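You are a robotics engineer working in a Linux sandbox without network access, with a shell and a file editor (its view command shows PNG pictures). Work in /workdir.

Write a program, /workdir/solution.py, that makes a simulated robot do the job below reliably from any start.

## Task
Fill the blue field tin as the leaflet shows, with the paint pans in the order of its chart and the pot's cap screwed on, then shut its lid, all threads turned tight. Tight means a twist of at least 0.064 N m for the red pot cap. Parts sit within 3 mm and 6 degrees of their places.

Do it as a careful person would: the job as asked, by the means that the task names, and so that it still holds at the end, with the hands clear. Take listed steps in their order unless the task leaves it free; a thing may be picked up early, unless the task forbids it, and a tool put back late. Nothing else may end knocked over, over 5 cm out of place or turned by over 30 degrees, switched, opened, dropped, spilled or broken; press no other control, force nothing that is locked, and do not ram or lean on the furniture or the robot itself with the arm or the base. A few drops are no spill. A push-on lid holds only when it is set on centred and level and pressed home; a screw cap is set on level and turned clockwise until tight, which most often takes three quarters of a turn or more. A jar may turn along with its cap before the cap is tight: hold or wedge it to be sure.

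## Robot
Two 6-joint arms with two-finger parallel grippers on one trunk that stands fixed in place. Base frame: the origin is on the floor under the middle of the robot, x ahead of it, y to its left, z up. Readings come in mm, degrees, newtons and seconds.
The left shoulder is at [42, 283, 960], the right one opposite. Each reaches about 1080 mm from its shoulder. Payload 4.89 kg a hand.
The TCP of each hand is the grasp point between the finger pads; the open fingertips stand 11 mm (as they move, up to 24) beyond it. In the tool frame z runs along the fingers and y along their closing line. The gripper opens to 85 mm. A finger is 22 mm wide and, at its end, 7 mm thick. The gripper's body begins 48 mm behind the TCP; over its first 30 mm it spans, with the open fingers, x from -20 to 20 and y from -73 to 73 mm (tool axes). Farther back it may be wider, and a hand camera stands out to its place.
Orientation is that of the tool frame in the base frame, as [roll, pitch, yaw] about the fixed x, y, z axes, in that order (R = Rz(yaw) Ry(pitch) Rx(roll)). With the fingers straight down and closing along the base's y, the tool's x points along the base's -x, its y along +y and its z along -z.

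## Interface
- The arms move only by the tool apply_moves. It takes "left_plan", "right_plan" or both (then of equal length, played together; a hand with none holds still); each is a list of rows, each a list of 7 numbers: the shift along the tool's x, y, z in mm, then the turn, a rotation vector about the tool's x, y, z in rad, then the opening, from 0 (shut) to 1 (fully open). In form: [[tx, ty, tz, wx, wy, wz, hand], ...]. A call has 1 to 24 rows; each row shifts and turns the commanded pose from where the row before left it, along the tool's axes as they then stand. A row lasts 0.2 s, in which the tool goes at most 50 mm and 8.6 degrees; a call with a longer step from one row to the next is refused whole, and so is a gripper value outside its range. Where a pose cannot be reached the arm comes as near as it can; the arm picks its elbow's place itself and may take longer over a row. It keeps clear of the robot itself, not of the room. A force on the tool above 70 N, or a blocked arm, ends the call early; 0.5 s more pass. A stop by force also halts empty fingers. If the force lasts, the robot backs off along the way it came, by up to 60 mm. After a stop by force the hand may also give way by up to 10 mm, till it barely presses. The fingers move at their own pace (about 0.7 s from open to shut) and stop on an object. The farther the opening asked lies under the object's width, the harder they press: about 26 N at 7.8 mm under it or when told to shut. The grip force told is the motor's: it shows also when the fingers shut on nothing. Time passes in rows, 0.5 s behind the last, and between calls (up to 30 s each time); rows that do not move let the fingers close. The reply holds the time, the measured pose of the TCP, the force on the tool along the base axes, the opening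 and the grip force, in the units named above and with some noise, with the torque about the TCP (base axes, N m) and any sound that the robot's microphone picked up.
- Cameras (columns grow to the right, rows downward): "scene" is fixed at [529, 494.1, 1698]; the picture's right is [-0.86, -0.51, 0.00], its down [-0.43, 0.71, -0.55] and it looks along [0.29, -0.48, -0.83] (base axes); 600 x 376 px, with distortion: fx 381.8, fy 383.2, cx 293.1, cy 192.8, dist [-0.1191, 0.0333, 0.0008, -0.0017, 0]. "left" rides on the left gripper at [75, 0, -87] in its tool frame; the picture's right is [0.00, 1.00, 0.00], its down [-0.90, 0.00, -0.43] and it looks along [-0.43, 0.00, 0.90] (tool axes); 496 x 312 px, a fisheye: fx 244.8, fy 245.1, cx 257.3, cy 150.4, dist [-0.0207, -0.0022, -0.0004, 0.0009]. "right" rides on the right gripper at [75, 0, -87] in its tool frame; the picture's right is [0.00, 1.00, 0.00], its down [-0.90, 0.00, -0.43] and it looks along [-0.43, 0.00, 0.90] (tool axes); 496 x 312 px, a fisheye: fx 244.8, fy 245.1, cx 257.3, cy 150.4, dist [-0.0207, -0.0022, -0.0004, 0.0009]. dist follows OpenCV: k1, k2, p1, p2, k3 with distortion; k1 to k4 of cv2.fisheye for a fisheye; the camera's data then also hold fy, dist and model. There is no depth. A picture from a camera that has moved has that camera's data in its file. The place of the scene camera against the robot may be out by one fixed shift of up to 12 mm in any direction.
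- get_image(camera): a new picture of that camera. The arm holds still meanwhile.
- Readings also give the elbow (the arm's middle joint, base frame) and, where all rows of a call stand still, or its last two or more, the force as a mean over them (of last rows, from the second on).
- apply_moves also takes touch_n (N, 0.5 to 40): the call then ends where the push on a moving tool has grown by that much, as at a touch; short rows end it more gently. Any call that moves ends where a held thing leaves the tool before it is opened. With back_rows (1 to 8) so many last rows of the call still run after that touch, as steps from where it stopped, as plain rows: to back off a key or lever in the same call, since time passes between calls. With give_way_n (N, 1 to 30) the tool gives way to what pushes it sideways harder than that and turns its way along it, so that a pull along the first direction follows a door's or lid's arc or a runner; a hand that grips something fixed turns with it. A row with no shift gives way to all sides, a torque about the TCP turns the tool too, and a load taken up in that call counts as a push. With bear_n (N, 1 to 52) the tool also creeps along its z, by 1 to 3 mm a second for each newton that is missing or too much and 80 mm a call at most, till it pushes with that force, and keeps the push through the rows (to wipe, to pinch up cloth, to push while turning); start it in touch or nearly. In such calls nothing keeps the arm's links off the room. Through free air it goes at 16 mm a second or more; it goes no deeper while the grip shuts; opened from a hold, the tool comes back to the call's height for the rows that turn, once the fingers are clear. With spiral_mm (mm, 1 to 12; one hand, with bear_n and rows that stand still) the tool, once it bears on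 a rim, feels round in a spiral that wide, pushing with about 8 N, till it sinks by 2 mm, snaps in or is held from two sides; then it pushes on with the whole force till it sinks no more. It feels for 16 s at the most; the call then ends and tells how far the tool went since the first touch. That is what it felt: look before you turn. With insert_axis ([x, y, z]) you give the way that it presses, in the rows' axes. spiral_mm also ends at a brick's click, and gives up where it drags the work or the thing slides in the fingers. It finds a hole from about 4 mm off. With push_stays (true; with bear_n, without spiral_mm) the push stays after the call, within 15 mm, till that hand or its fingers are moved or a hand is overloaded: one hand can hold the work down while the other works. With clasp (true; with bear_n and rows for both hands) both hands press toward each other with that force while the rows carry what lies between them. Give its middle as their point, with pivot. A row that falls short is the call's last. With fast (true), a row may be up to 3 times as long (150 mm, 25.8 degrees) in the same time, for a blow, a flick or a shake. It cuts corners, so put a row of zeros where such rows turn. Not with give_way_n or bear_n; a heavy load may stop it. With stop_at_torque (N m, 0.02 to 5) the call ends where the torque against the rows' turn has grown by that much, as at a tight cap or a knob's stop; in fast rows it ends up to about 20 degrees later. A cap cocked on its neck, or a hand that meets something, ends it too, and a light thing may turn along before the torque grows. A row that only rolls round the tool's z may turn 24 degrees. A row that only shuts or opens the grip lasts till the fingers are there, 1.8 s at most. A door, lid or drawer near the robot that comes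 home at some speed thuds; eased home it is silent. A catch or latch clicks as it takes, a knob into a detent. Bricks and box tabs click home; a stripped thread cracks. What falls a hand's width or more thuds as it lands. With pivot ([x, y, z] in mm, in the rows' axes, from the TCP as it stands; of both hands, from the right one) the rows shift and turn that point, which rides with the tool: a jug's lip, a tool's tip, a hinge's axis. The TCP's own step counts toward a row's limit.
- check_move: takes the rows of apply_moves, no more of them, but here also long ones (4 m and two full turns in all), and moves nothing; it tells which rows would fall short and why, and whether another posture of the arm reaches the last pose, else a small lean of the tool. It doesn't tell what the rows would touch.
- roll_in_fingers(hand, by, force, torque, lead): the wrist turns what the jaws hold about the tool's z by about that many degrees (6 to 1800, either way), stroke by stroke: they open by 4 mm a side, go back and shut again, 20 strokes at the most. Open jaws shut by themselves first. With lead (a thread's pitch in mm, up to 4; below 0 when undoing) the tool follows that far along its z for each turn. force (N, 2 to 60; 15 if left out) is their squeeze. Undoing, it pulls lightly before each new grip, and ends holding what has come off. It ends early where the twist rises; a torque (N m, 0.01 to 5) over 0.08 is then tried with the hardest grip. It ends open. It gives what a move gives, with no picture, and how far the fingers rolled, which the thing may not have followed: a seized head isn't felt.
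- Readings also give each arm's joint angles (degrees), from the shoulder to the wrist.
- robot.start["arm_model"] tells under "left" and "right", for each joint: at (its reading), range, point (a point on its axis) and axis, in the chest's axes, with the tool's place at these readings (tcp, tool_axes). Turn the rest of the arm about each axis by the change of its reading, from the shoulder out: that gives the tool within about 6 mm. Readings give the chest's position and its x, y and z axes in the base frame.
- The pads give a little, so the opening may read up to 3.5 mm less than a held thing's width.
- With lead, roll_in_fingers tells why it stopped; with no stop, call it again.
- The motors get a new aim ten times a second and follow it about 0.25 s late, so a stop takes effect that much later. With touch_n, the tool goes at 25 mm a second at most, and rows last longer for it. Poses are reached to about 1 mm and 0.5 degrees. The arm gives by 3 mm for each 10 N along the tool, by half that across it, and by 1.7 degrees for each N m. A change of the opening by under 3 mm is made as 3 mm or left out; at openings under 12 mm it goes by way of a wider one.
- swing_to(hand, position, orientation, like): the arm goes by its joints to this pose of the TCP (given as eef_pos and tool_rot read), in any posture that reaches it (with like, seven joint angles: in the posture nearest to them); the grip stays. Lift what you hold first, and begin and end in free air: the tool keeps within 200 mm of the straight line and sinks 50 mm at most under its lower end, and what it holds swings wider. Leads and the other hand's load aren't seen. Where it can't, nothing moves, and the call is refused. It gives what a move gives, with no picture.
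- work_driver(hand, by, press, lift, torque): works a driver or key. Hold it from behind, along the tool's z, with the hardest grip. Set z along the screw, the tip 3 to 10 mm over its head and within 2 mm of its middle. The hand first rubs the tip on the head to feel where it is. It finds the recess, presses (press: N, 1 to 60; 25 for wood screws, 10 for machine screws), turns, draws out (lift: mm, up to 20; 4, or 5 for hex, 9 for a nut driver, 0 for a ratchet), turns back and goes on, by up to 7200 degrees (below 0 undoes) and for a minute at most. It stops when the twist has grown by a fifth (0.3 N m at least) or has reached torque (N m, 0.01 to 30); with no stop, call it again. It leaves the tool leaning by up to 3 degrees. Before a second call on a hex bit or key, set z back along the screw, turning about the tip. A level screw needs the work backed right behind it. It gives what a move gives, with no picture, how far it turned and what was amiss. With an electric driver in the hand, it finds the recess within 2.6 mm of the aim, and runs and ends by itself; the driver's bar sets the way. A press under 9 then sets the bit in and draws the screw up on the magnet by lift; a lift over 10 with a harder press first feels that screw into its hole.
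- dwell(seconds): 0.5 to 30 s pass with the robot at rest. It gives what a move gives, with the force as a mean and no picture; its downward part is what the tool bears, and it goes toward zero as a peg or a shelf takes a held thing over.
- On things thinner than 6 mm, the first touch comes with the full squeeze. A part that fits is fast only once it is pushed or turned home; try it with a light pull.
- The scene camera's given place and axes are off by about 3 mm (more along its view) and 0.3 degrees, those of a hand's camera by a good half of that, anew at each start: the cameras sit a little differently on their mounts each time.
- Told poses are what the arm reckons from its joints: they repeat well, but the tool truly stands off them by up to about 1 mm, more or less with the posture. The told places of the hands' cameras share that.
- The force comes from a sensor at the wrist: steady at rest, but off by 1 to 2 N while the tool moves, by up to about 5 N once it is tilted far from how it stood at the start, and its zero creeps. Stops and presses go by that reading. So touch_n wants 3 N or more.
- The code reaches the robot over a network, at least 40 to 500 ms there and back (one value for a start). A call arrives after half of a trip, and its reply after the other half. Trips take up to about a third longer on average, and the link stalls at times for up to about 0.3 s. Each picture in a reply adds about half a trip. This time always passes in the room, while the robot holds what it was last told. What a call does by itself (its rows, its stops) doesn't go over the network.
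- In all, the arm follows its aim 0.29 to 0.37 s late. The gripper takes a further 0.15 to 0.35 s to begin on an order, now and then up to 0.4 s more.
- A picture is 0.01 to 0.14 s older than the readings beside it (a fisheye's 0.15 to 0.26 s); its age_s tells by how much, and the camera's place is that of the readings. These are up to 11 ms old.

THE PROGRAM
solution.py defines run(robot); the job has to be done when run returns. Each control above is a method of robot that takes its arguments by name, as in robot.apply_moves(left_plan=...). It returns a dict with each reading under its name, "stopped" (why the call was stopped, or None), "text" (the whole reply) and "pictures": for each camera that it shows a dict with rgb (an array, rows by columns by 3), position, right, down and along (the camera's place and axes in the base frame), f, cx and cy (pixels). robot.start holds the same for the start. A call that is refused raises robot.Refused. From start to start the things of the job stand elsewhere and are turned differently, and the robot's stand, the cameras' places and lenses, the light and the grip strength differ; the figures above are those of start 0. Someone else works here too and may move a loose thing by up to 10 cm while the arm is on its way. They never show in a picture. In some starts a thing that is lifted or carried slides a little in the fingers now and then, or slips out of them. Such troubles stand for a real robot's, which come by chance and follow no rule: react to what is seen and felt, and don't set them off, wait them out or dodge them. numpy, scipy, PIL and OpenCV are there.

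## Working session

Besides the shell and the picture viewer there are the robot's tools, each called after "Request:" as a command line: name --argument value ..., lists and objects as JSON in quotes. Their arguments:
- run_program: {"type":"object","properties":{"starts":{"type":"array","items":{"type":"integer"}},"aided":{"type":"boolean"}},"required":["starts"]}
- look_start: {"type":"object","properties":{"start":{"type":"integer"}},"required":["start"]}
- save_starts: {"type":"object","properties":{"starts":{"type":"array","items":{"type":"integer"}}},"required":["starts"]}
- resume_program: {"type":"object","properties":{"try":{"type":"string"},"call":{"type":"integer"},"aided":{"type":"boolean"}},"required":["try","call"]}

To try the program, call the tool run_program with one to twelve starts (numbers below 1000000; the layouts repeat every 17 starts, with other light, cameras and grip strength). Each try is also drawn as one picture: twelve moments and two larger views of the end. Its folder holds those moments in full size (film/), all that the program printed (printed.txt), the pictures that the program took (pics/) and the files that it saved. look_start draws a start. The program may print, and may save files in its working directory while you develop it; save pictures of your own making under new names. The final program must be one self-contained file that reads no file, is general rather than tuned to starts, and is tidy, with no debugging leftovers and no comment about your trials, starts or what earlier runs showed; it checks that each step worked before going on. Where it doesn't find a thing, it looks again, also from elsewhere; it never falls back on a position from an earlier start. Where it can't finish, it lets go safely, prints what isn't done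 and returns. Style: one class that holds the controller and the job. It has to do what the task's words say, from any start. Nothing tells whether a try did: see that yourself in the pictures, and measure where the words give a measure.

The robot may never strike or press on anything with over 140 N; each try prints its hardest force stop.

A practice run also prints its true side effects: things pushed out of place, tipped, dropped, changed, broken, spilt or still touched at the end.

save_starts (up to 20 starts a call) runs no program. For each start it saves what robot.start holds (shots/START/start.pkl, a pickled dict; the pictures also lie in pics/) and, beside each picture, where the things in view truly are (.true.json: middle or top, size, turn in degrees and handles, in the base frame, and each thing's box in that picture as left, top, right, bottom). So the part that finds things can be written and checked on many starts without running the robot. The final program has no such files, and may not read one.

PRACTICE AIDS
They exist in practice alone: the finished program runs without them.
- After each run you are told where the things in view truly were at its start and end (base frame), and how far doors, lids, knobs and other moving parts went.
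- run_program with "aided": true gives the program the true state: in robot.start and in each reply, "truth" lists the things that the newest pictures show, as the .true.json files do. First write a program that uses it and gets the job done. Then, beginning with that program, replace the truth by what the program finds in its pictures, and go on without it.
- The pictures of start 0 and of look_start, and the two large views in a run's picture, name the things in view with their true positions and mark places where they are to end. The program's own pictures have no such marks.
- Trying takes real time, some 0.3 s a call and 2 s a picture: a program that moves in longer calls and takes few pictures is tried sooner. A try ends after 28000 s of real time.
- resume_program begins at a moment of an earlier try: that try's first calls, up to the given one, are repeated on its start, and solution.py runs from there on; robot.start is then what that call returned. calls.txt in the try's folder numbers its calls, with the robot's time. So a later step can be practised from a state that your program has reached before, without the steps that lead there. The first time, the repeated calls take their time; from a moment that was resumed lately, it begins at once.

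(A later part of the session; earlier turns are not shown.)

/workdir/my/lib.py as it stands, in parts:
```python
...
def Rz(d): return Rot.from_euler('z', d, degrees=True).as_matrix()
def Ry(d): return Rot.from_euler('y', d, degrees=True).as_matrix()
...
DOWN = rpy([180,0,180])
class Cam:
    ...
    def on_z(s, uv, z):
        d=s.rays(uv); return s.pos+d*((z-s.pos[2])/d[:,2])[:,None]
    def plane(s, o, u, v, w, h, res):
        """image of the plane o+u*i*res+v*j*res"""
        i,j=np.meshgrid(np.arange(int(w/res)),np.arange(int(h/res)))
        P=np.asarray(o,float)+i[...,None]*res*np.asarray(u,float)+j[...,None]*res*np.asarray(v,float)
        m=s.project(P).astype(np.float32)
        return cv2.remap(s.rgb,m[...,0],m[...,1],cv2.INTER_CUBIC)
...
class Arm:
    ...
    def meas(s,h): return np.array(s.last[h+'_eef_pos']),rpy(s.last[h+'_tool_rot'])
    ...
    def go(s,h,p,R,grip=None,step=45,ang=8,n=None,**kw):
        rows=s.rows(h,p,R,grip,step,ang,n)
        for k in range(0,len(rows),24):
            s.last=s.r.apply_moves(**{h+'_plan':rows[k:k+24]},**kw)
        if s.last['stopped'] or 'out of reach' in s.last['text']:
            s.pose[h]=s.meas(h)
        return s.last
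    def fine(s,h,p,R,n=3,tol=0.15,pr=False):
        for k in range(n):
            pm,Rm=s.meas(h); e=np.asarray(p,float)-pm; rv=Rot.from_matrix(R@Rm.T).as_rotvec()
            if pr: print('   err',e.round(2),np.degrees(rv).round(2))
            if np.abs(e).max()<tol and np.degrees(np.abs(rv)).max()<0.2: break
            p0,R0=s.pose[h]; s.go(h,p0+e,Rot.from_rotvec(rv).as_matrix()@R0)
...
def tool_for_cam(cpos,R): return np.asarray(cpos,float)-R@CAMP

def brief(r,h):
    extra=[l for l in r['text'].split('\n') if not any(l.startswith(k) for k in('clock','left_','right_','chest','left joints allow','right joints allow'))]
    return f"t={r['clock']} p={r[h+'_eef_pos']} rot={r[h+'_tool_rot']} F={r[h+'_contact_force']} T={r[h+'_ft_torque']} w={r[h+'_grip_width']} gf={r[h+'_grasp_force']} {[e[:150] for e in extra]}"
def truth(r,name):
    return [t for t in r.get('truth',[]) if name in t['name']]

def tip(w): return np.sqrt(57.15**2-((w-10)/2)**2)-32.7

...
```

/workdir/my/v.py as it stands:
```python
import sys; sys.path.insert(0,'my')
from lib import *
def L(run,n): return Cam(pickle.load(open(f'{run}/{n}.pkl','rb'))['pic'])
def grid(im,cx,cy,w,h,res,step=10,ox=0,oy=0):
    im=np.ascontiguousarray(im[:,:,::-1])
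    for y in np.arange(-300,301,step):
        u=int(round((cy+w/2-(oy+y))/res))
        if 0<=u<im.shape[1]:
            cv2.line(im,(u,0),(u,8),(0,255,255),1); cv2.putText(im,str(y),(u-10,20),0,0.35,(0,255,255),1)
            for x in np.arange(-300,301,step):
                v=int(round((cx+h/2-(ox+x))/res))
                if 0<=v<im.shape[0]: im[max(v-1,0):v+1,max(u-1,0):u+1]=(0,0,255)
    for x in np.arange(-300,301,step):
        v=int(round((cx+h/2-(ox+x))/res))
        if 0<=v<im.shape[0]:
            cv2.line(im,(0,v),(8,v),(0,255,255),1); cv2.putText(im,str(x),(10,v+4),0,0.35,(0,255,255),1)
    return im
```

View /workdir/my/a.png

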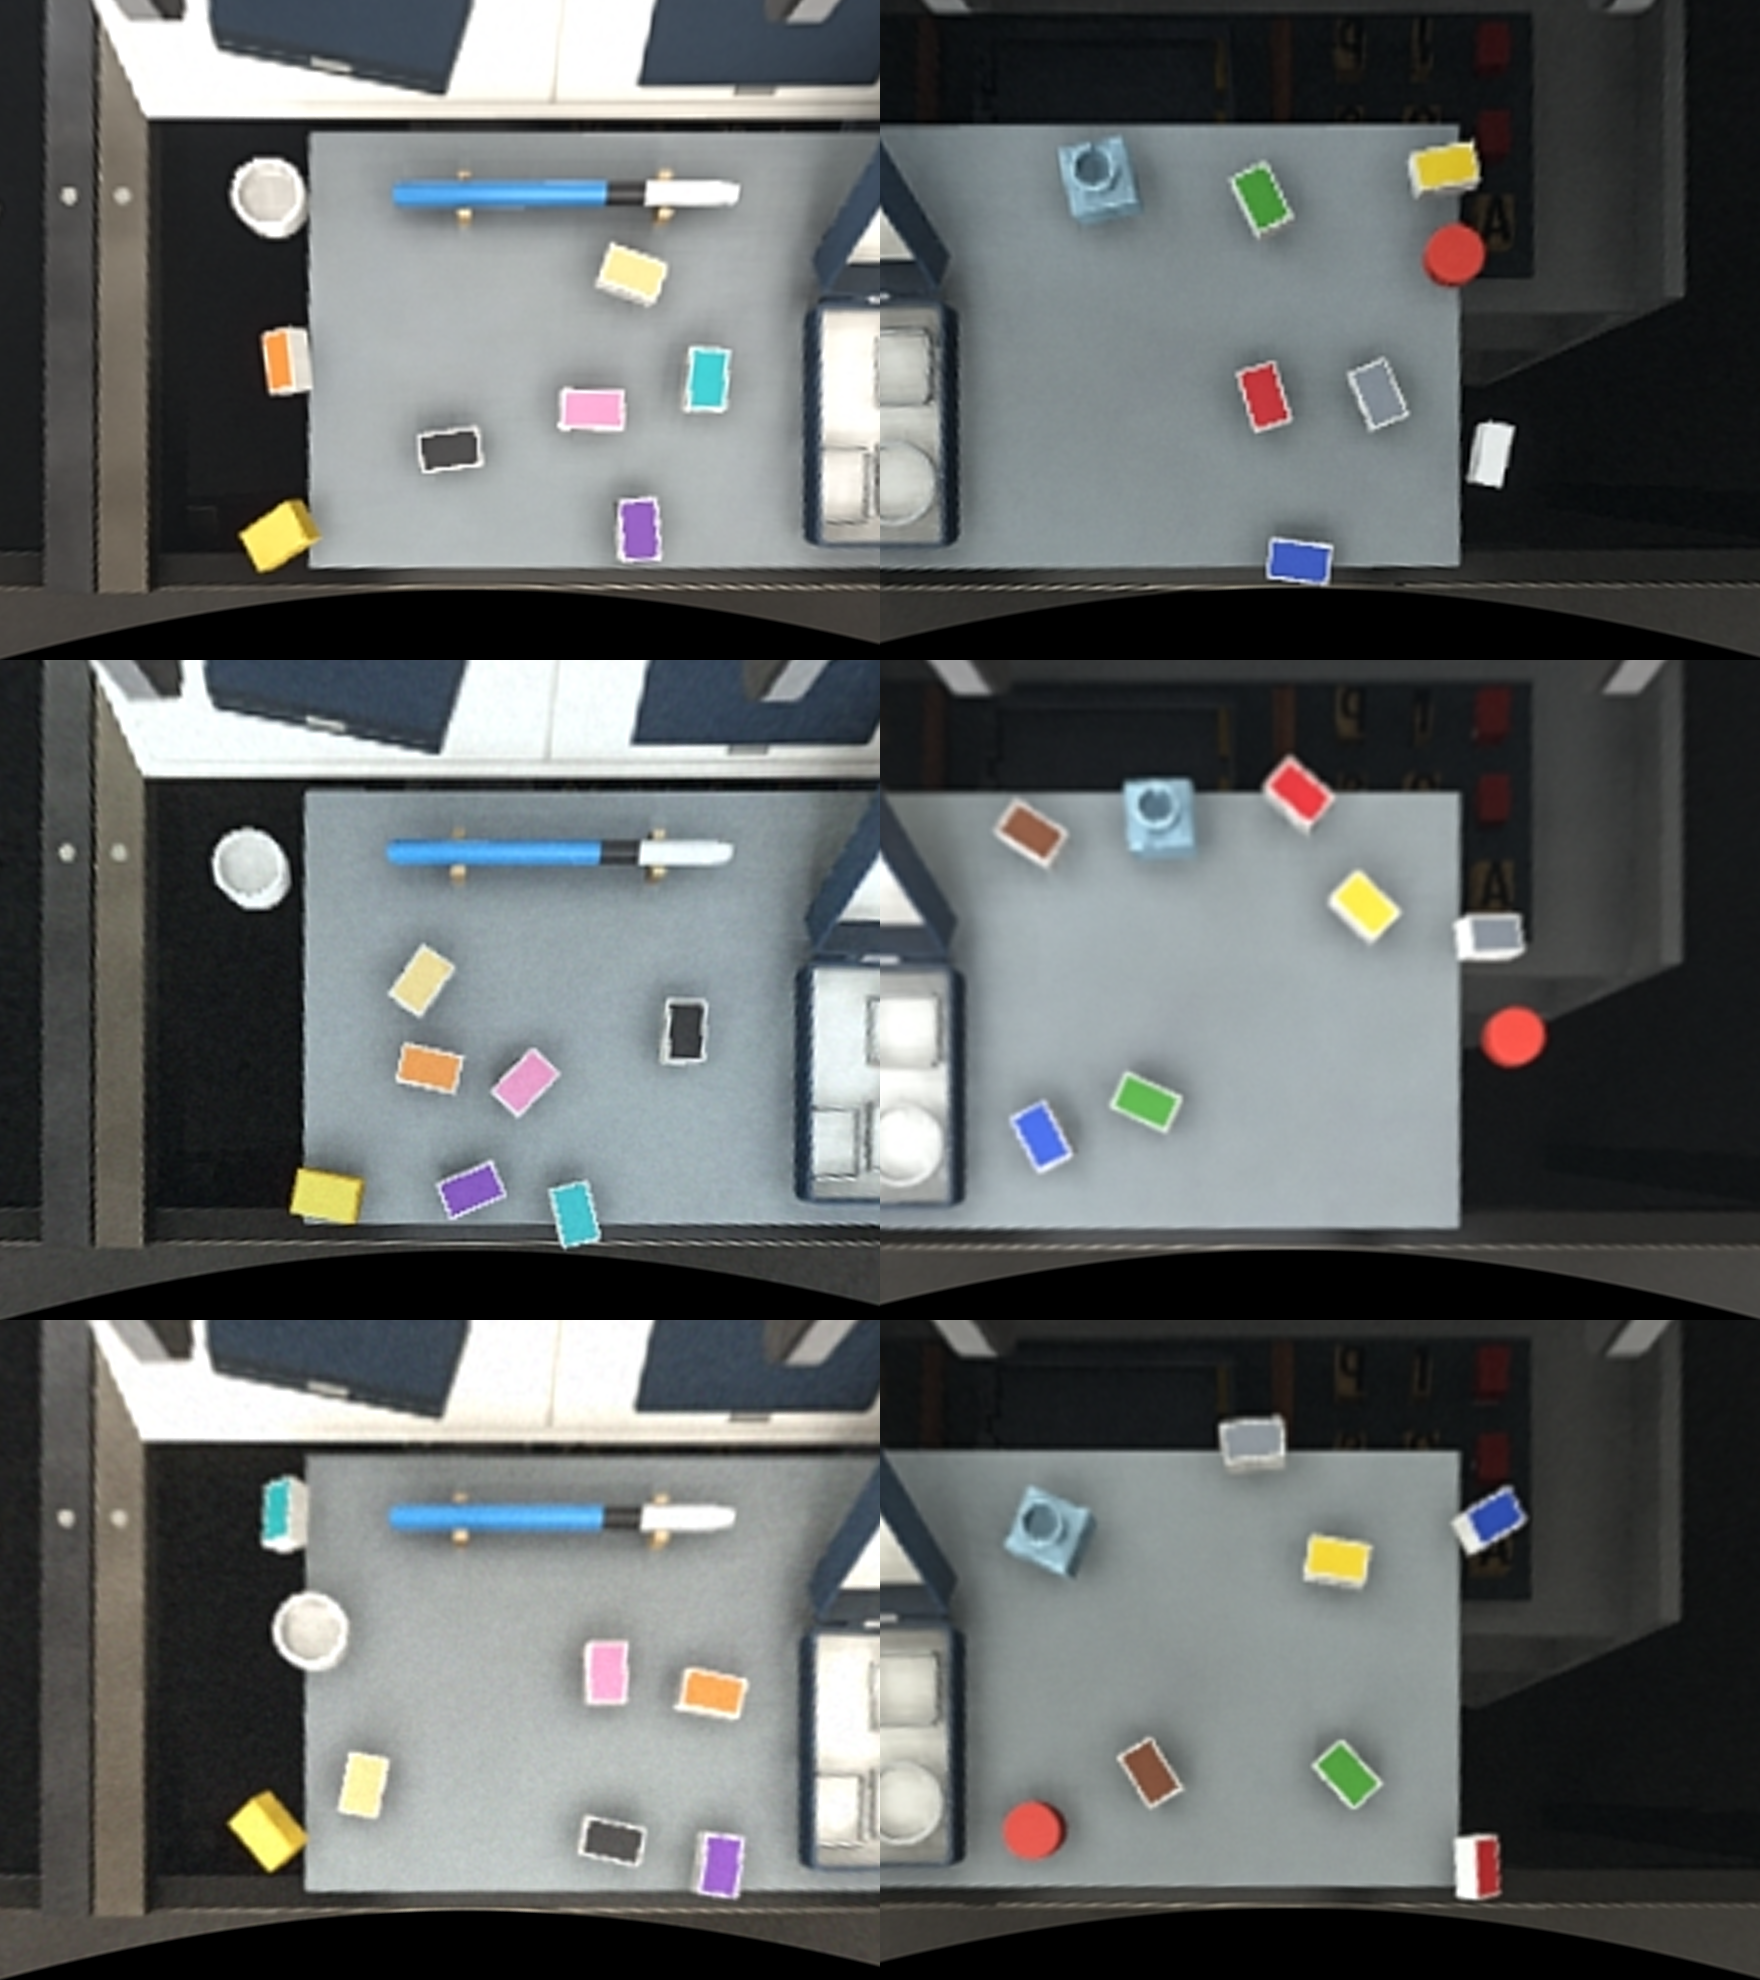

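View /workdir/my/b.png

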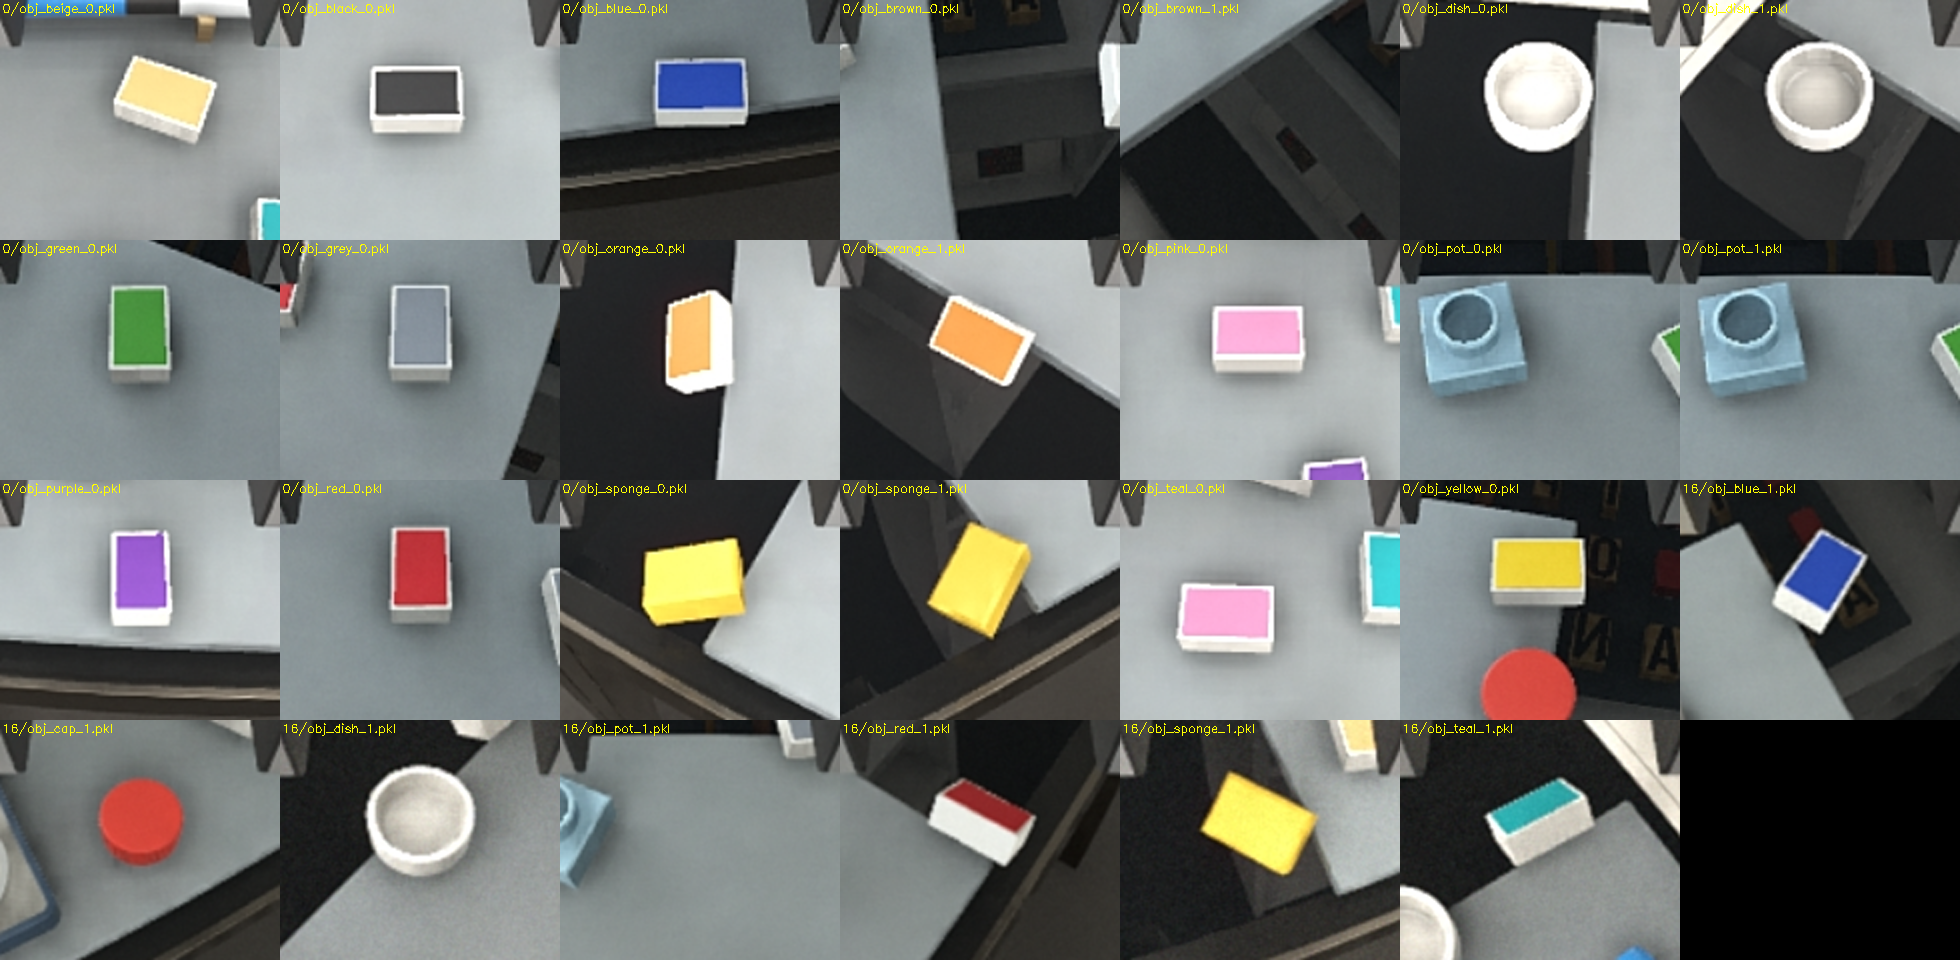

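```bash
cd /workdir; cat >> my/lib.py <<'E'

class Exp(Arm):
    def snap(a,h,name,cam=None):
        r=a.r.get_image(camera=cam or h)
        pickle.dump({'pic':r['pictures'][cam or h],'pose':a.meas(h),'w':a.last[h+'_grip_width'],'h':h,'truth':r.get('truth')},open(name+'.pkl','wb'))
        return r
    def tr(a,h,name,key):
        r=a.snap(h,name); t=truth(r,key); print(name,[(x['centre'],x['size'],x['yaw'],x['tilt'],x['foot_top_z']) for x in t]); return t[0] if t else None
    def jaw(a,h,w):
        a.go(h,*a.pose[h],grip=w/85,n=1); print('jaw',w,brief(a.last,h))
    def down(a,h,d,f=4,step=1.5):
        q,R=a.pose[h]; a.go(h,q+[0,0,-d],R,step=step,touch_n=f); print('down',brief(a.last,h))
    def up(a,h,d,step=10):
        q,R=a.pose[h]; a.go(h,q+[0,0,d],R,step=step)
E
cat > my/explore4.py <<'E'
def run(robot):
    a=Exp(robot)
    T=np.array([638,-5,0.])
    # gripper side views
    a.go('right',[520,-150,1000],DOWN,grip=34/85)
    R=Rz(-90)@Ry(-60)@DOWN
    a.go('left',[520,350,1050],DOWN)
    a.go('left',tool_for_cam([520,140,1070],R),R)
    a.snap('right','side0','left')
    a.go('right',[520,-150,1000],Rz(90)@DOWN); a.snap('right','side1','left')
    a.go('right',[520,-150,1000],Rz(-90)@DOWN); a.snap('right','side2','left')
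    a.go('left',[520,350,1050],DOWN)
    a.go('right',[500,-450,1000],DOWN)
    h='left'
    for name,w,cell,zt,sq in (('sponge',32,(-30,98.5),764,3),('dish',36,(-29.5,-88),764,5)):
        t=truth(robot.start,name)[0]; c=np.array(t['centre'],float)
        yaw=(t['yaw']+90)%180-90 if name=='sponge' else 0
        R=Rz(yaw)@DOWN
        a.go(h,[c[0],c[1],850],R,grip=(w+12)/85)
        a.go(h,[c[0],c[1],zt+tip(w)],R,step=10); a.tr(h,name+'_b',name)
        a.jaw(h,w-sq); a.up(h,40); a.tr(h,name+'_c',name)
        R=Rz(90)@DOWN
        a.go(h,T+[*cell,830],R,step=25); a.tr(h,name+'_d',name)
        a.go(h,T+[*cell,zt+tip(w)+14],R,step=10); a.tr(h,name+'_e',name)
        a.down(h,14); a.tr(h,name+'_f',name)
        a.jaw(h,w+4); a.up(h,50); a.tr(h,name+'_g',name)
    a.go(h,[600,200,900],DOWN); a.go(h,[480,480,1000],DOWN)
    h='right'; name='pot'; w=32; zt=764; cell=(29,-88)
    t=truth(robot.start,name)[0]; c=np.array(t['centre'],float)
    R=Rz((t['yaw']+45)%90-45)@DOWN
    a.go(h,[c[0],c[1],840],R,grip=(w+12)/85); t=a.tr(h,name+'_a',name); c=np.array(t['centre'],float);R=Rz((t['yaw']+45)%90-45)@DOWN
    a.go(h,[c[0],c[1],840],R)
    a.go(h,[c[0],c[1],zt+tip(w)],R,step=10); a.tr(h,name+'_b',name)
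    a.jaw(h,w-6); a.up(h,40); a.tr(h,name+'_c',name)
    R=DOWN
    a.go(h,[610,-200,830],R,step=25)
    a.go(h,T+[*cell,830],R,step=25); a.tr(h,name+'_d',name)
    a.go(h,T+[*cell,zt+tip(w)+14],R,step=10); a.tr(h,name+'_e',name)
    a.down(h,14); a.tr(h,name+'_f',name)
    a.jaw(h,w+4); a.up(h,50); a.tr(h,name+'_g',name)
    a.go(h,[660,-220,850],R,grip=44/85)
    a.go(h,[770,-200,840],R); print([(t['name'],t['centre']) for t in a.snap(h,'cap_a')['truth']])
E
cat my/lib.py my/explore4.py > solution.py
```

```text
(no output)
```

Request:
run_program --starts '[14]' --aided true

```text
start 14: the program ran to its end; ended at 117 s after 63 calls; force stops 0; side effects: none; picture: runs/008_start14/film.png
truly, at the start (base frame, mm): blue field tin middle [638.0, -5.0, 769.0], turned -90.0 degrees; yellow paint pan middle [768.0, -287.0, 764.0], turned -83.0 degrees; orange paint pan middle [683.0, 262.0, 764.0], turned -136.0 degrees; red paint pan middle [568.0, -367.0, 764.0], turned 140.0 degrees; pink paint pan middle [740.0, 361.0, 764.0], turned -61.0 degrees; purple paint pan middle [579.0, 182.0, 764.0], turned 158.0 degrees; blue paint pan middle [692.0, -390.0, 760.0], turned -147.0 degrees; teal paint pan middle [641.0, 384.0, 756.0], turned 121.0 degrees; green paint pan middle [728.0, -163.0, 764.0], turned 130.0 degrees; beige paint pan middle [710.0, 212.0, 764.0], turned 138.0 degrees; brown paint pan middle [641.0, -194.0, 764.0], turned -31.0 degrees; grey paint pan middle [687.0, -228.0, 764.0], turned -14.0 degrees; black paint pan middle [654.0, 200.0, 764.0], turned 106.0 degrees; small wiping sponge middle [599.0, 286.0, 766.0], turned 8.0 degrees; little mixing dish middle [675.0, 325.0, 765.0], turned -90.0 degrees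; square water pot middle [620.0, -373.0, 770.0], turned 48.0 degrees
truly, at the end (base frame, mm): blue field tin middle [638.0, -5.0, 769.0], turned -90.0 degrees; yellow paint pan middle [768.0, -287.0, 764.0], turned -83.0 degrees; orange paint pan middle [683.0, 262.0, 764.0], turned -136.0 degrees; red paint pan middle [568.0, -367.0, 764.0], turned 140.0 degrees; pink paint pan middle [740.0, 361.0, 764.0], turned -61.0 degrees; purple paint pan middle [579.0, 182.0, 764.0], turned 158.0 degrees; blue paint pan middle [692.0, -390.0, 760.0], turned -147.0 degrees; teal paint pan middle [641.0, 384.0, 756.0], turned 121.0 degrees; green paint pan middle [728.0, -163.0, 764.0], turned 130.0 degrees; beige paint pan middle [710.0, 212.0, 764.0], turned 138.0 degrees; brown paint pan middle [641.0, -194.0, 764.0], turned -31.0 degrees; grey paint pan middle [687.0, -228.0, 764.0], turned -14.0 degrees; black paint pan middle [654.0, 200.0, 764.0], turned 106.0 degrees; small wiping sponge middle [607.0, 93.0, 771.0], turned 90.0 degrees; little mixing dish middle [608.0, -92.0, 771.0], turned -1.0 degrees; square water pot middle [666.0, -92.0, 774.0], turned 90.0 degrees
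], -90.0, 1, [798.0, 812.0])]
dish_d [([608.0, -91.0, 808.0], [36.0, 36.0, 14.0], 0.0, 1, [801.0, 815.0])]
dish_e [([608.0, -91.0, 780.0], [36.0, 36.0, 14.0], 0.0, 1, [773.0, 787.0])]
down t=72.2 p=[608.6, -92.7, 795.0] rot=[179.8, -0.2, -90.1] F=[-0.2, -0.5, 0.8] T=[0.0, 0.03, 0.0] w=36.0 gf=16.8 ["stopped in row 8 (left hand): the force on the tool changed by as much as was asked; the commanded pose now lies on the row's line, as far along as th"]
dish_f [([609.0, -91.0, 773.0], [36.0, 36.0, 14.0], 0.0, 2, [765.0, 781.0])]
jaw 40 t=74.6 p=[608.7, -92.7, 795.1] rot=[179.8, -0.2, -90.1] F=[0.3, -0.4, 1.0] T=[0.05, 0.05, 0.0] w=40.0 gf=0.1 []
dish_g [([608.0, -91.0, 771.0], [36.0, 36.0, 14.0], -1.0, 7, [761.0, 780.0])]
pot_a [([620.0, -373.0, 770.0], [32.0, 32.0, 24.0], 48.0, 0, [758.0, 782.0])]
pot_b [([620.0, -373.0, 770.0], [32.0, 32.0, 24.0], 48.0, 0, [758.0, 782.0])]
jaw 26 t=92.9 p=[618.6, -373.1, 786.4] rot=[-179.9, -0.1, 137.6] F=[0.6, 0.2, 1.4] T=[-0.03, 0.07, 0.0] w=32.0 gf=22.8 []
pot_c [([619.0, -373.0, 810.0], [32.0, 32.0, 24.0], 47.0, 0, [798.0, 822.0])]
pot_d [([668.0, -93.0, 813.0], [32.0, 32.0, 24.0], 89.0, 0, [801.0, 825.0])]
pot_e [([668.0, -93.0, 784.0], [32.0, 32.0, 24.0], 89.0, 0, [772.0, 796.0])]
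down t=106.0 p=[667.2, -93.5, 794.4] rot=[-179.9, -0.2, 179.7] F=[-0.2, -0.1, 1.3] T=[-0.01, 0.03, 0.0] w=32.0 gf=23.0 ["stopped in row 7 (right hand): the force on the tool changed by as much as was asked; the commanded pose now lies on the row's line, as far along as t"]
pot_f [([668.0, -93.0, 778.0], [32.0, 32.0, 24.0], 89.0, 0, [766.0, 790.0])]
jaw 36 t=108.5 p=[667.2, -93.4, 794.5] rot=[-179.9, -0.2, 179.7] F=[0.2, 0.0, 1.2] T=[-0.01, 0.02, 0.0] w=36.0 gf=0.0 []
pot_g [([666.0, -92.0, 774.0], [32.0, 32.0, 24.0], 90.0, 0, [762.0, 786.0])]
[('blue field tin', [638.0, -5.0, 769.0]), ('yellow paint pan', [768.0, -287.0, 764.0]), ('orange paint pan', [683.0, 262.0, 764.0]), ('red paint pan', [568.0, -367.0, 764.0]), ('pink paint pan', [740.0, 361.0, 764.0]), ('purple paint pan', [579.0, 182.0, 764.0]), ('blue paint pan', [692.0, -390.0, 760.0]), ('teal paint pan', [641.0, 384.0, 756.0]), ('green paint pan', [728.0, -163.0, 764.0]), ('beige paint pan', [710.0, 212.0, 764.0]), ('brown paint pan', [641.0, -194.0, 764.0]), ('grey paint pan', [687.0, -228.0, 764.0]), ('black paint pan', [654.0, 200.0, 764.0]), ('small wiping sponge', [607.0, 93.0, 771.0]), ('little mixing dish', [608.0, -92.0, 771.0]), ('square water pot', [666.0, -92.0, 774.0])]
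```

```bash
cd /workdir; R=$(ls -d runs/*/ | tail -1); echo $R; cat ${R}printed.txt | cut -c1-200 | head -24; tail -1 ${R}calls.txt; python3 - $R <<'E'
import sys; sys.path.insert(0,'my')
from v import *
run=sys.argv[1]
ims=[]
for k,(u,n) in enumerate((([1,0,0],1),([0,1,0],0),([0,1,0],0))):
    d=pickle.load(open(f'{run}/side{k}.pkl','rb')); c=Cam(d['pic']); p,R=d['pose']
    im=c.plane(p+[130,0,260],[-1,0,0],[0,0,-1],260,300,0.45)[:,:,::-1]
    im=np.ascontiguousarray((255*(im/255.)**0.55).astype(np.uint8))
    for a in range(-120,121,20):
        for b in range(-20,260,20):
            cv2.circle(im,(int((130-a)/.45),int((260-b)/.45)),1,(0,0,255) if a and b%100 else (0,255,0),-1)
    ims.append(im)
cv2.imwrite('my/a.png',np.hstack(ims))
E
```

```text
runs/008_start14/
sponge_b [([599.0, 286.0, 766.0], [22.0, 32.0, 16.0], 8.0, 0, [758.0, 774.0])]
jaw 29 t=33.2 p=[598.3, 286.0, 788.0] rot=[180.0, -0.1, -172.0] F=[-0.8, -0.1, 1.2] T=[0.0, -0.09, 0.01] w=30.0 gf=2.1 []
sponge_c [([600.0, 287.0, 806.0], [22.0, 32.0, 16.0], 8.0, 0, [798.0, 814.0])]
sponge_d [([608.0, 96.0, 808.0], [22.0, 32.0, 16.0], 90.0, 0, [800.0, 816.0])]
sponge_e [([608.0, 96.0, 780.0], [22.0, 32.0, 16.0], 90.0, 0, [772.0, 788.0])]
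down t=45.3 p=[607.8, 93.3, 793.0] rot=[-179.9, 0.0, -90.2] F=[-0.1, 0.3, 0.3] T=[-0.04, -0.02, 0.01] w=30.0 gf=2.7 ["stopped in row 9 (left hand): the force on the tool changed by as much as was aske
sponge_f [([608.0, 94.0, 772.0], [22.0, 32.0, 16.0], 90.0, 4, [764.0, 781.0])]
jaw 36 t=47.9 p=[607.2, 93.8, 793.2] rot=[-179.9, 0.0, -90.2] F=[-0.3, 0.2, 0.8] T=[-0.05, -0.05, -0.01] w=35.6 gf=0.1 []
sponge_g [([607.0, 93.0, 771.0], [22.0, 32.0, 16.0], 90.0, 6, [762.0, 780.0])]
dish_b [([675.0, 325.0, 765.0], [36.0, 36.0, 14.0], -90.0, 0, [758.0, 772.0])]
jaw 31 t=59.2 p=[673.4, 325.4, 787.3] rot=[-179.9, -0.4, -179.8] F=[-0.9, 0.6, 1.5] T=[-0.13, -0.09, 0.0] w=36.0 gf=17.1 []
dish_c [([676.0, 326.0, 805.0], [36.0, 36.0, 14.0], -90.0, 1, [798.0, 812.0])]
dish_d [([608.0, -91.0, 808.0], [36.0, 36.0, 14.0], 0.0, 1, [801.0, 815.0])]
dish_e [([608.0, -91.0, 780.0], [36.0, 36.0, 14.0], 0.0, 1, [773.0, 787.0])]
down t=72.2 p=[608.6, -92.7, 795.0] rot=[179.8, -0.2, -90.1] F=[-0.2, -0.5, 0.8] T=[0.0, 0.03, 0.0] w=36.0 gf=16.8 ["stopped in row 8 (left hand): the force on the tool changed by as much as was asked
dish_f [([609.0, -91.0, 773.0], [36.0, 36.0, 14.0], 0.0, 2, [765.0, 781.0])]
jaw 40 t=74.6 p=[608.7, -92.7, 795.1] rot=[179.8, -0.2, -90.1] F=[0.3, -0.4, 1.0] T=[0.05, 0.05, 0.0] w=40.0 gf=0.1 []
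dish_g [([608.0, -91.0, 771.0], [36.0, 36.0, 14.0], -1.0, 7, [761.0, 780.0])]
pot_a [([620.0, -373.0, 770.0], [32.0, 32.0, 24.0], 48.0, 0, [758.0, 782.0])]
pot_b [([620.0, -373.0, 770.0], [32.0, 32.0, 24.0], 48.0, 0, [758.0, 782.0])]
jaw 26 t=92.9 p=[618.6, -373.1, 786.4] rot=[-179.9, -0.1, 137.6] F=[0.6, 0.2, 1.4] T=[-0.03, 0.07, 0.0] w=32.0 gf=22.8 []
pot_c [([619.0, -373.0, 810.0], [32.0, 32.0, 24.0], 47.0, 0, [798.0, 822.0])]
pot_d [([668.0, -93.0, 813.0], [32.0, 32.0, 24.0], 89.0, 0, [801.0, 825.0])]
pot_e [([668.0, -93.0, 784.0], [32.0, 32.0, 24.0], 89.0, 0, [772.0, 796.0])]
63 116.9 s get_image
```

View /workdir/my/a.png

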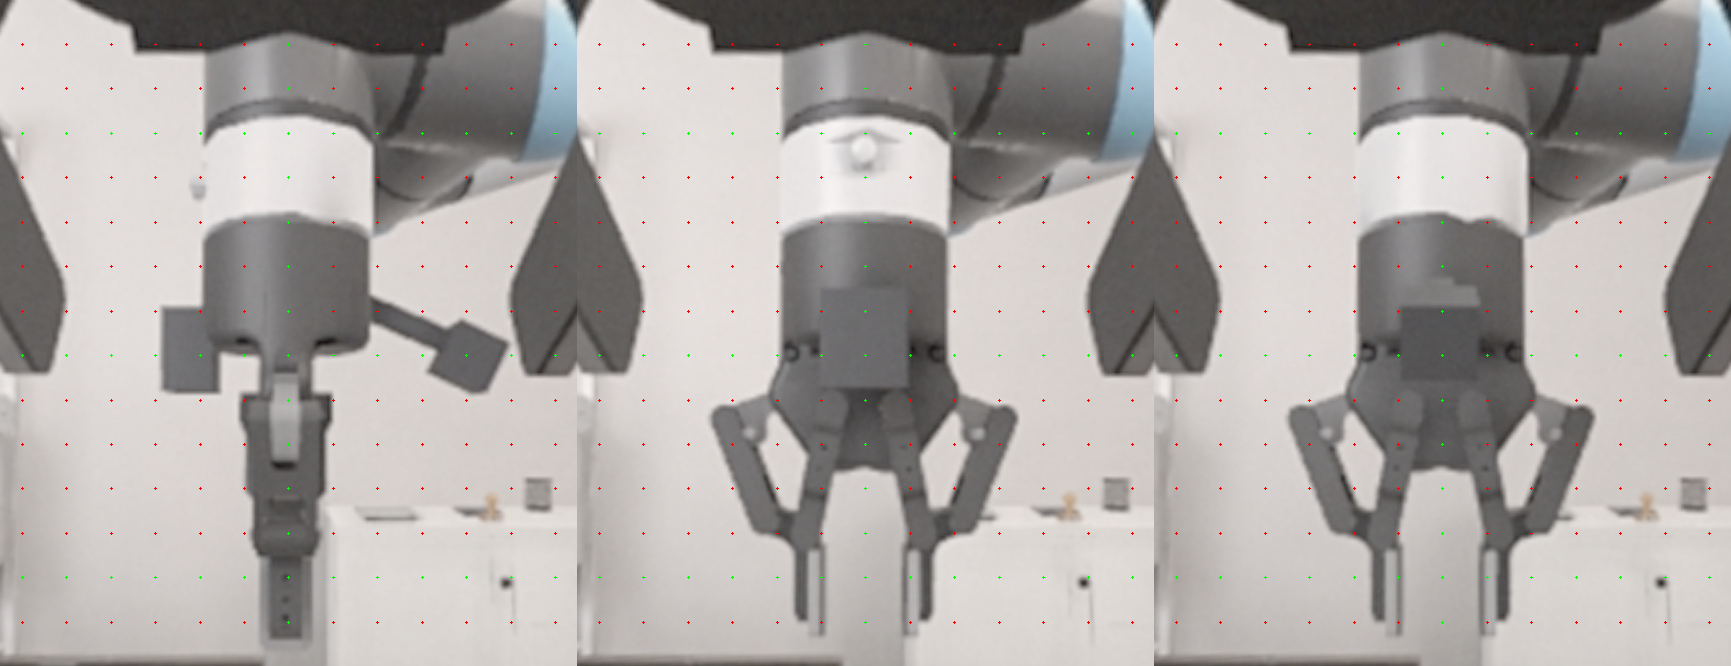

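```bash
cd /workdir; python3 - <<'E'
import sys; sys.path.insert(0,'my')
from v import *
run='runs/008_start14'
c=L(run,'cap_a')
rgb=c.rgb.astype(int); m=((rgb[...,0]>2*rgb[...,1])&(rgb[...,0]>80)).astype(np.uint8)
n,lab,st,ce=cv2.connectedComponentsWithStats(m)
for i in range(1,n):
    if st[i,4]>100: print(st[i],c.on_z(ce[i],764))
ims=[cv2.resize(L(run,n).rgb[::-1,::-1,::-1][20:220,140:340],None,fx=2.4,fy=2.4,interpolation=cv2.INTER_CUBIC) for n in ('cap_a','sponge_c','sponge_e','dish_c','dish_e','pot_c','pot_e','pot_g')]
cv2.imwrite('my/a.png',np.vstack([np.hstack(ims[:4]),np.hstack(ims[4:])]))
import json; print([t for t in json.load(open('runs/007_start16/truth.json'))['T'].values() if 'cap' in t['name'] or 'brush' in t['name']])
E
```

```text
[ 249  149   39   39 1188] [[ 788.65415049 -191.78092503  764.        ]]
[{'name': 'blue water brush', 'centre': [802.0, 135.0, 769.0], 'size': [11.0, 11.0, 170.0], 'yaw': 180.0, 'tilt': 90, 'foot_top_z': [764.0, 775.0]}, {'name': 'red pot cap', 'centre': [644.0, -259.0, 764.0], 'size': [28.0, 28.0, 12.0], 'yaw': -59.0, 'tilt': 0, 'foot_top_z': [758.0, 770.0]}]
```

View /workdir/my/a.png

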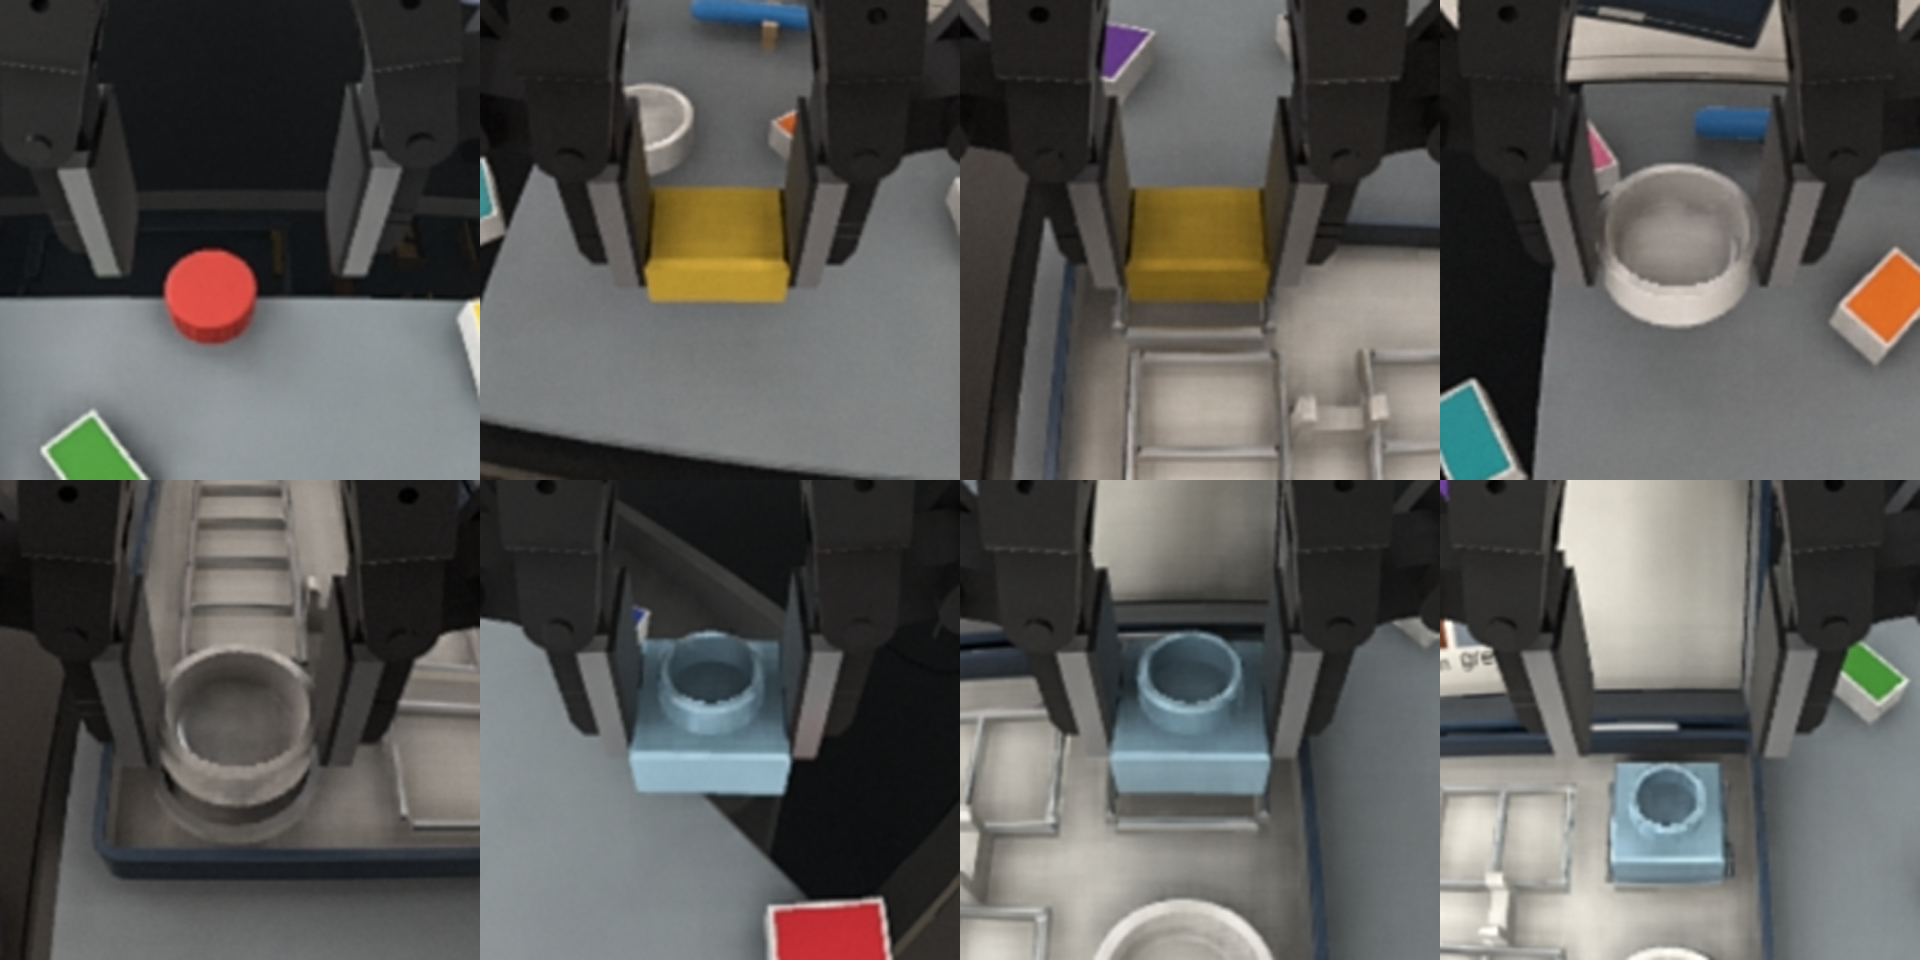

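```bash
cd /workdir; cat > my/explore5.py <<'E'
def run(robot):
    robot.start.update(robot.dwell(seconds=0.5))
    a=Exp(robot); a.grip['right']=44/85; a.grip['left']=1
    h='right'; c=np.array([788.7,-191.8,0]); w=28
    a.go(h,[c[0],c[1],810],DOWN,grip=40/85)
    a.go(h,[c[0],c[1],762+tip(w)],DOWN,step=10); a.snap(h,'cap_b')
    a.jaw(h,22); a.up(h,50); a.tr(h,'cap_c','cap')
    a.go(h,[700,-190,840],DOWN)
    R=Rz(80)@DOWN
    a.go(h,[666,-92,840],R); t=a.tr(h,'cap_d','cap')
    a.go(h,[666,-92,820],R,step=10); a.fine(h,[666,-92,820],R,2);  print(brief(a.last,h)); a.tr(h,'cap_e','cap')
    a.down(h,20)
    for stroke in range(4):
        for k in range(8):
            a.last=robot.apply_moves(right_plan=[[0,0,0,0,0,np.radians(10),a.grip[h]]]*2,bear_n=5,stop_at_torque=0.08)
            print(brief(a.last,h))
            if a.last['stopped']: break
        a.pose[h]=a.meas(h)
        r=a.snap(h,f'screw{stroke}'); print([(t['name'],t['centre'],t['yaw'],t['tilt']) for t in r['truth'] if t['name'].split()[-1] in('tin','cap','pot')])
        if a.last['stopped']: break
        a.jaw(h,36); a.go(h,a.pose[h][0],R); a.jaw(h,22)
    a.last=robot.dwell(seconds=0.5); print(brief(a.last,h))
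E
cat my/lib.py my/explore5.py > solution.py
```

```text
(no output)
```

Request:
resume_program --try "runs/008_start14" --call 63 --aided true

```text
start 14: the program ran to its end; ended at 231 s after 64 calls; force stops 0; side effects: field pot cap is still touched; picture: runs/009_start14/film.png
truly, at the start (base frame, mm): blue field tin middle [638.0, -5.0, 769.0], turned -90.0 degrees; yellow paint pan middle [768.0, -287.0, 764.0], turned -83.0 degrees; orange paint pan middle [683.0, 262.0, 764.0], turned -136.0 degrees; red paint pan middle [568.0, -367.0, 764.0], turned 140.0 degrees; pink paint pan middle [740.0, 361.0, 764.0], turned -61.0 degrees; purple paint pan middle [579.0, 182.0, 764.0], turned 158.0 degrees; blue paint pan middle [692.0, -390.0, 760.0], turned -147.0 degrees; teal paint pan middle [641.0, 384.0, 756.0], turned 121.0 degrees; green paint pan middle [728.0, -163.0, 764.0], turned 130.0 degrees; beige paint pan middle [710.0, 212.0, 764.0], turned 138.0 degrees; brown paint pan middle [641.0, -194.0, 764.0], turned -31.0 degrees; grey paint pan middle [687.0, -228.0, 764.0], turned -14.0 degrees; black paint pan middle [654.0, 200.0, 764.0], turned 106.0 degrees; small wiping sponge middle [599.0, 286.0, 766.0], turned 8.0 degrees; little mixing dish middle [675.0, 325.0, 765.0], turned -90.0 degrees; square water pot middle [620.0, -373.0, 770.0], turned 48.0 degrees
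truly, at the end (base frame, mm): blue field tin middle [639.0, -5.0, 769.0], turned -90.0 degrees; yellow paint pan middle [768.0, -287.0, 764.0], turned -83.0 degrees; orange paint pan middle [683.0, 262.0, 764.0], turned -136.0 degrees; red paint pan middle [568.0, -367.0, 764.0], turned 140.0 degrees; pink paint pan middle [740.0, 361.0, 764.0], turned -61.0 degrees; purple paint pan middle [579.0, 182.0, 764.0], turned 158.0 degrees; blue paint pan middle [692.0, -390.0, 760.0], turned -147.0 degrees; teal paint pan middle [641.0, 384.0, 756.0], turned 121.0 degrees; green paint pan middle [728.0, -163.0, 764.0], turned 130.0 degrees; beige paint pan middle [710.0, 212.0, 764.0], turned 138.0 degrees; brown paint pan middle [641.0, -194.0, 764.0], turned -31.0 degrees; grey paint pan middle [687.0, -228.0, 764.0], turned -14.0 degrees; black paint pan middle [654.0, 200.0, 764.0], turned 106.0 degrees; small wiping sponge middle [607.0, 94.0, 770.0], turned 90.0 degrees; little mixing dish middle [608.0, -91.0, 769.0], turned -1.0 degrees; square water pot middle [666.0, -92.0, 775.0], turned 89.0 degrees
.0, 0.0, -139.8] F=[-0.2, -0.1, 4.0] T=[-0.01, 0.02, 0.01] w=28.0 gf=22.8 []
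t=191.0 p=[666.5, -91.5, 809.6] rot=[-179.9, 0.1, -159.8] F=[-0.2, 0.0, 3.7] T=[-0.03, -0.01, 0.0] w=28.0 gf=22.6 []
t=192.5 p=[666.6, -91.8, 809.4] rot=[-180.0, 0.0, -179.8] F=[0.1, 0.4, 4.1] T=[-0.08, 0.06, 0.0] w=28.0 gf=23.1 []
t=194.1 p=[666.6, -91.8, 809.3] rot=[-179.9, 0.0, 159.9] F=[0.2, 0.0, 3.9] T=[-0.03, 0.06, 0.0] w=28.0 gf=22.2 []
t=195.6 p=[666.5, -91.9, 809.1] rot=[-179.9, 0.1, 140.0] F=[0.1, 0.2, 4.0] T=[-0.05, 0.05, 0.02] w=28.0 gf=23.6 []
t=197.2 p=[666.5, -92.0, 808.9] rot=[-179.9, 0.1, 120.2] F=[0.2, 0.1, 4.2] T=[-0.03, 0.08, 0.01] w=28.0 gf=22.3 []
t=198.6 p=[666.3, -92.1, 808.7] rot=[-179.9, 0.1, 100.1] F=[-0.2, -0.1, 4.5] T=[0.01, 0.06, 0.01] w=28.0 gf=22.7 []
[('blue field tin', [639.0, -5.0, 769.0], -90.0, 0), ('square water pot', [666.0, -92.0, 774.0], 89.0, 0)]
jaw 36 t=201.1 p=[666.1, -92.1, 807.5] rot=[-179.9, 0.2, 100.1] F=[0.4, -0.1, 1.2] T=[0.02, 0.05, -0.02] w=36.0 gf=0.0 []
jaw 22 t=207.8 p=[665.9, -92.2, 807.8] rot=[179.9, 0.2, -100.0] F=[0.9, 0.2, 1.5] T=[-0.03, 0.11, -0.01] w=27.6 gf=22.6 []
t=209.3 p=[665.9, -92.2, 807.5] rot=[179.9, 0.2, -120.2] F=[-0.4, -0.2, 5.3] T=[-0.03, 0.1, 0.02] w=27.6 gf=22.3 []
t=210.8 p=[665.8, -92.1, 807.4] rot=[179.9, 0.2, -140.0] F=[0.0, -0.1, 3.7] T=[0.0, 0.08, 0.0] w=27.6 gf=23.1 []
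t=212.3 p=[665.8, -92.0, 807.2] rot=[179.9, 0.2, -160.1] F=[-0.3, 0.1, 5.5] T=[-0.06, 0.12, 0.01] w=27.6 gf=22.4 []
t=213.8 p=[665.8, -92.0, 807.1] rot=[179.9, 0.2, 179.9] F=[0.4, 0.0, 3.6] T=[0.02, 0.11, 0.01] w=27.6 gf=22.8 []
t=215.2 p=[666.0, -91.9, 807.0] rot=[179.9, 0.1, 159.9] F=[-0.5, 0.1, 6.1] T=[-0.03, 0.08, 0.02] w=27.6 gf=22.4 []
t=216.7 p=[666.2, -92.0, 807.0] rot=[179.9, -0.3, 139.8] F=[-0.1, -0.3, 4.7] T=[-0.05, 0.0, 0.01] w=27.6 gf=23.1 []
t=218.2 p=[666.1, -91.9, 806.8] rot=[180.0, -0.1, 119.9] F=[0.1, 0.4, 3.9] T=[-0.08, 0.05, 0.0] w=27.6 gf=23.1 []
t=219.8 p=[666.1, -91.9, 806.6] rot=[-180.0, 0.0, 99.9] F=[-0.3, -0.1, 4.4] T=[0.02, -0.01, 0.01] w=27.6 gf=22.7 []
[('blue field tin', [639.0, -5.0, 769.0], -90.0, 0), ('square water pot', [666.0, -92.0, 774.0], 89.0, 0)]
jaw 36 t=222.3 p=[666.0, -91.9, 805.6] rot=[180.0, 0.0, 99.8] F=[0.1, 0.0, 1.4] T=[0.01, 0.0, -0.01] w=36.0 gf=0.0 []
jaw 22 t=229.4 p=[666.0, -92.0, 805.9] rot=[179.8, 0.5, -100.3] F=[0.5, 0.0, 1.6] T=[-0.01, 0.02, 0.0] w=27.6 gf=22.8 []
t=231.0 p=[666.0, -92.0, 805.8] rot=[179.8, 0.5, -100.3] F=[0.1, 0.0, 1.2] T=[0.01, 0.0, -0.01] w=27.6 gf=22.8 []
```

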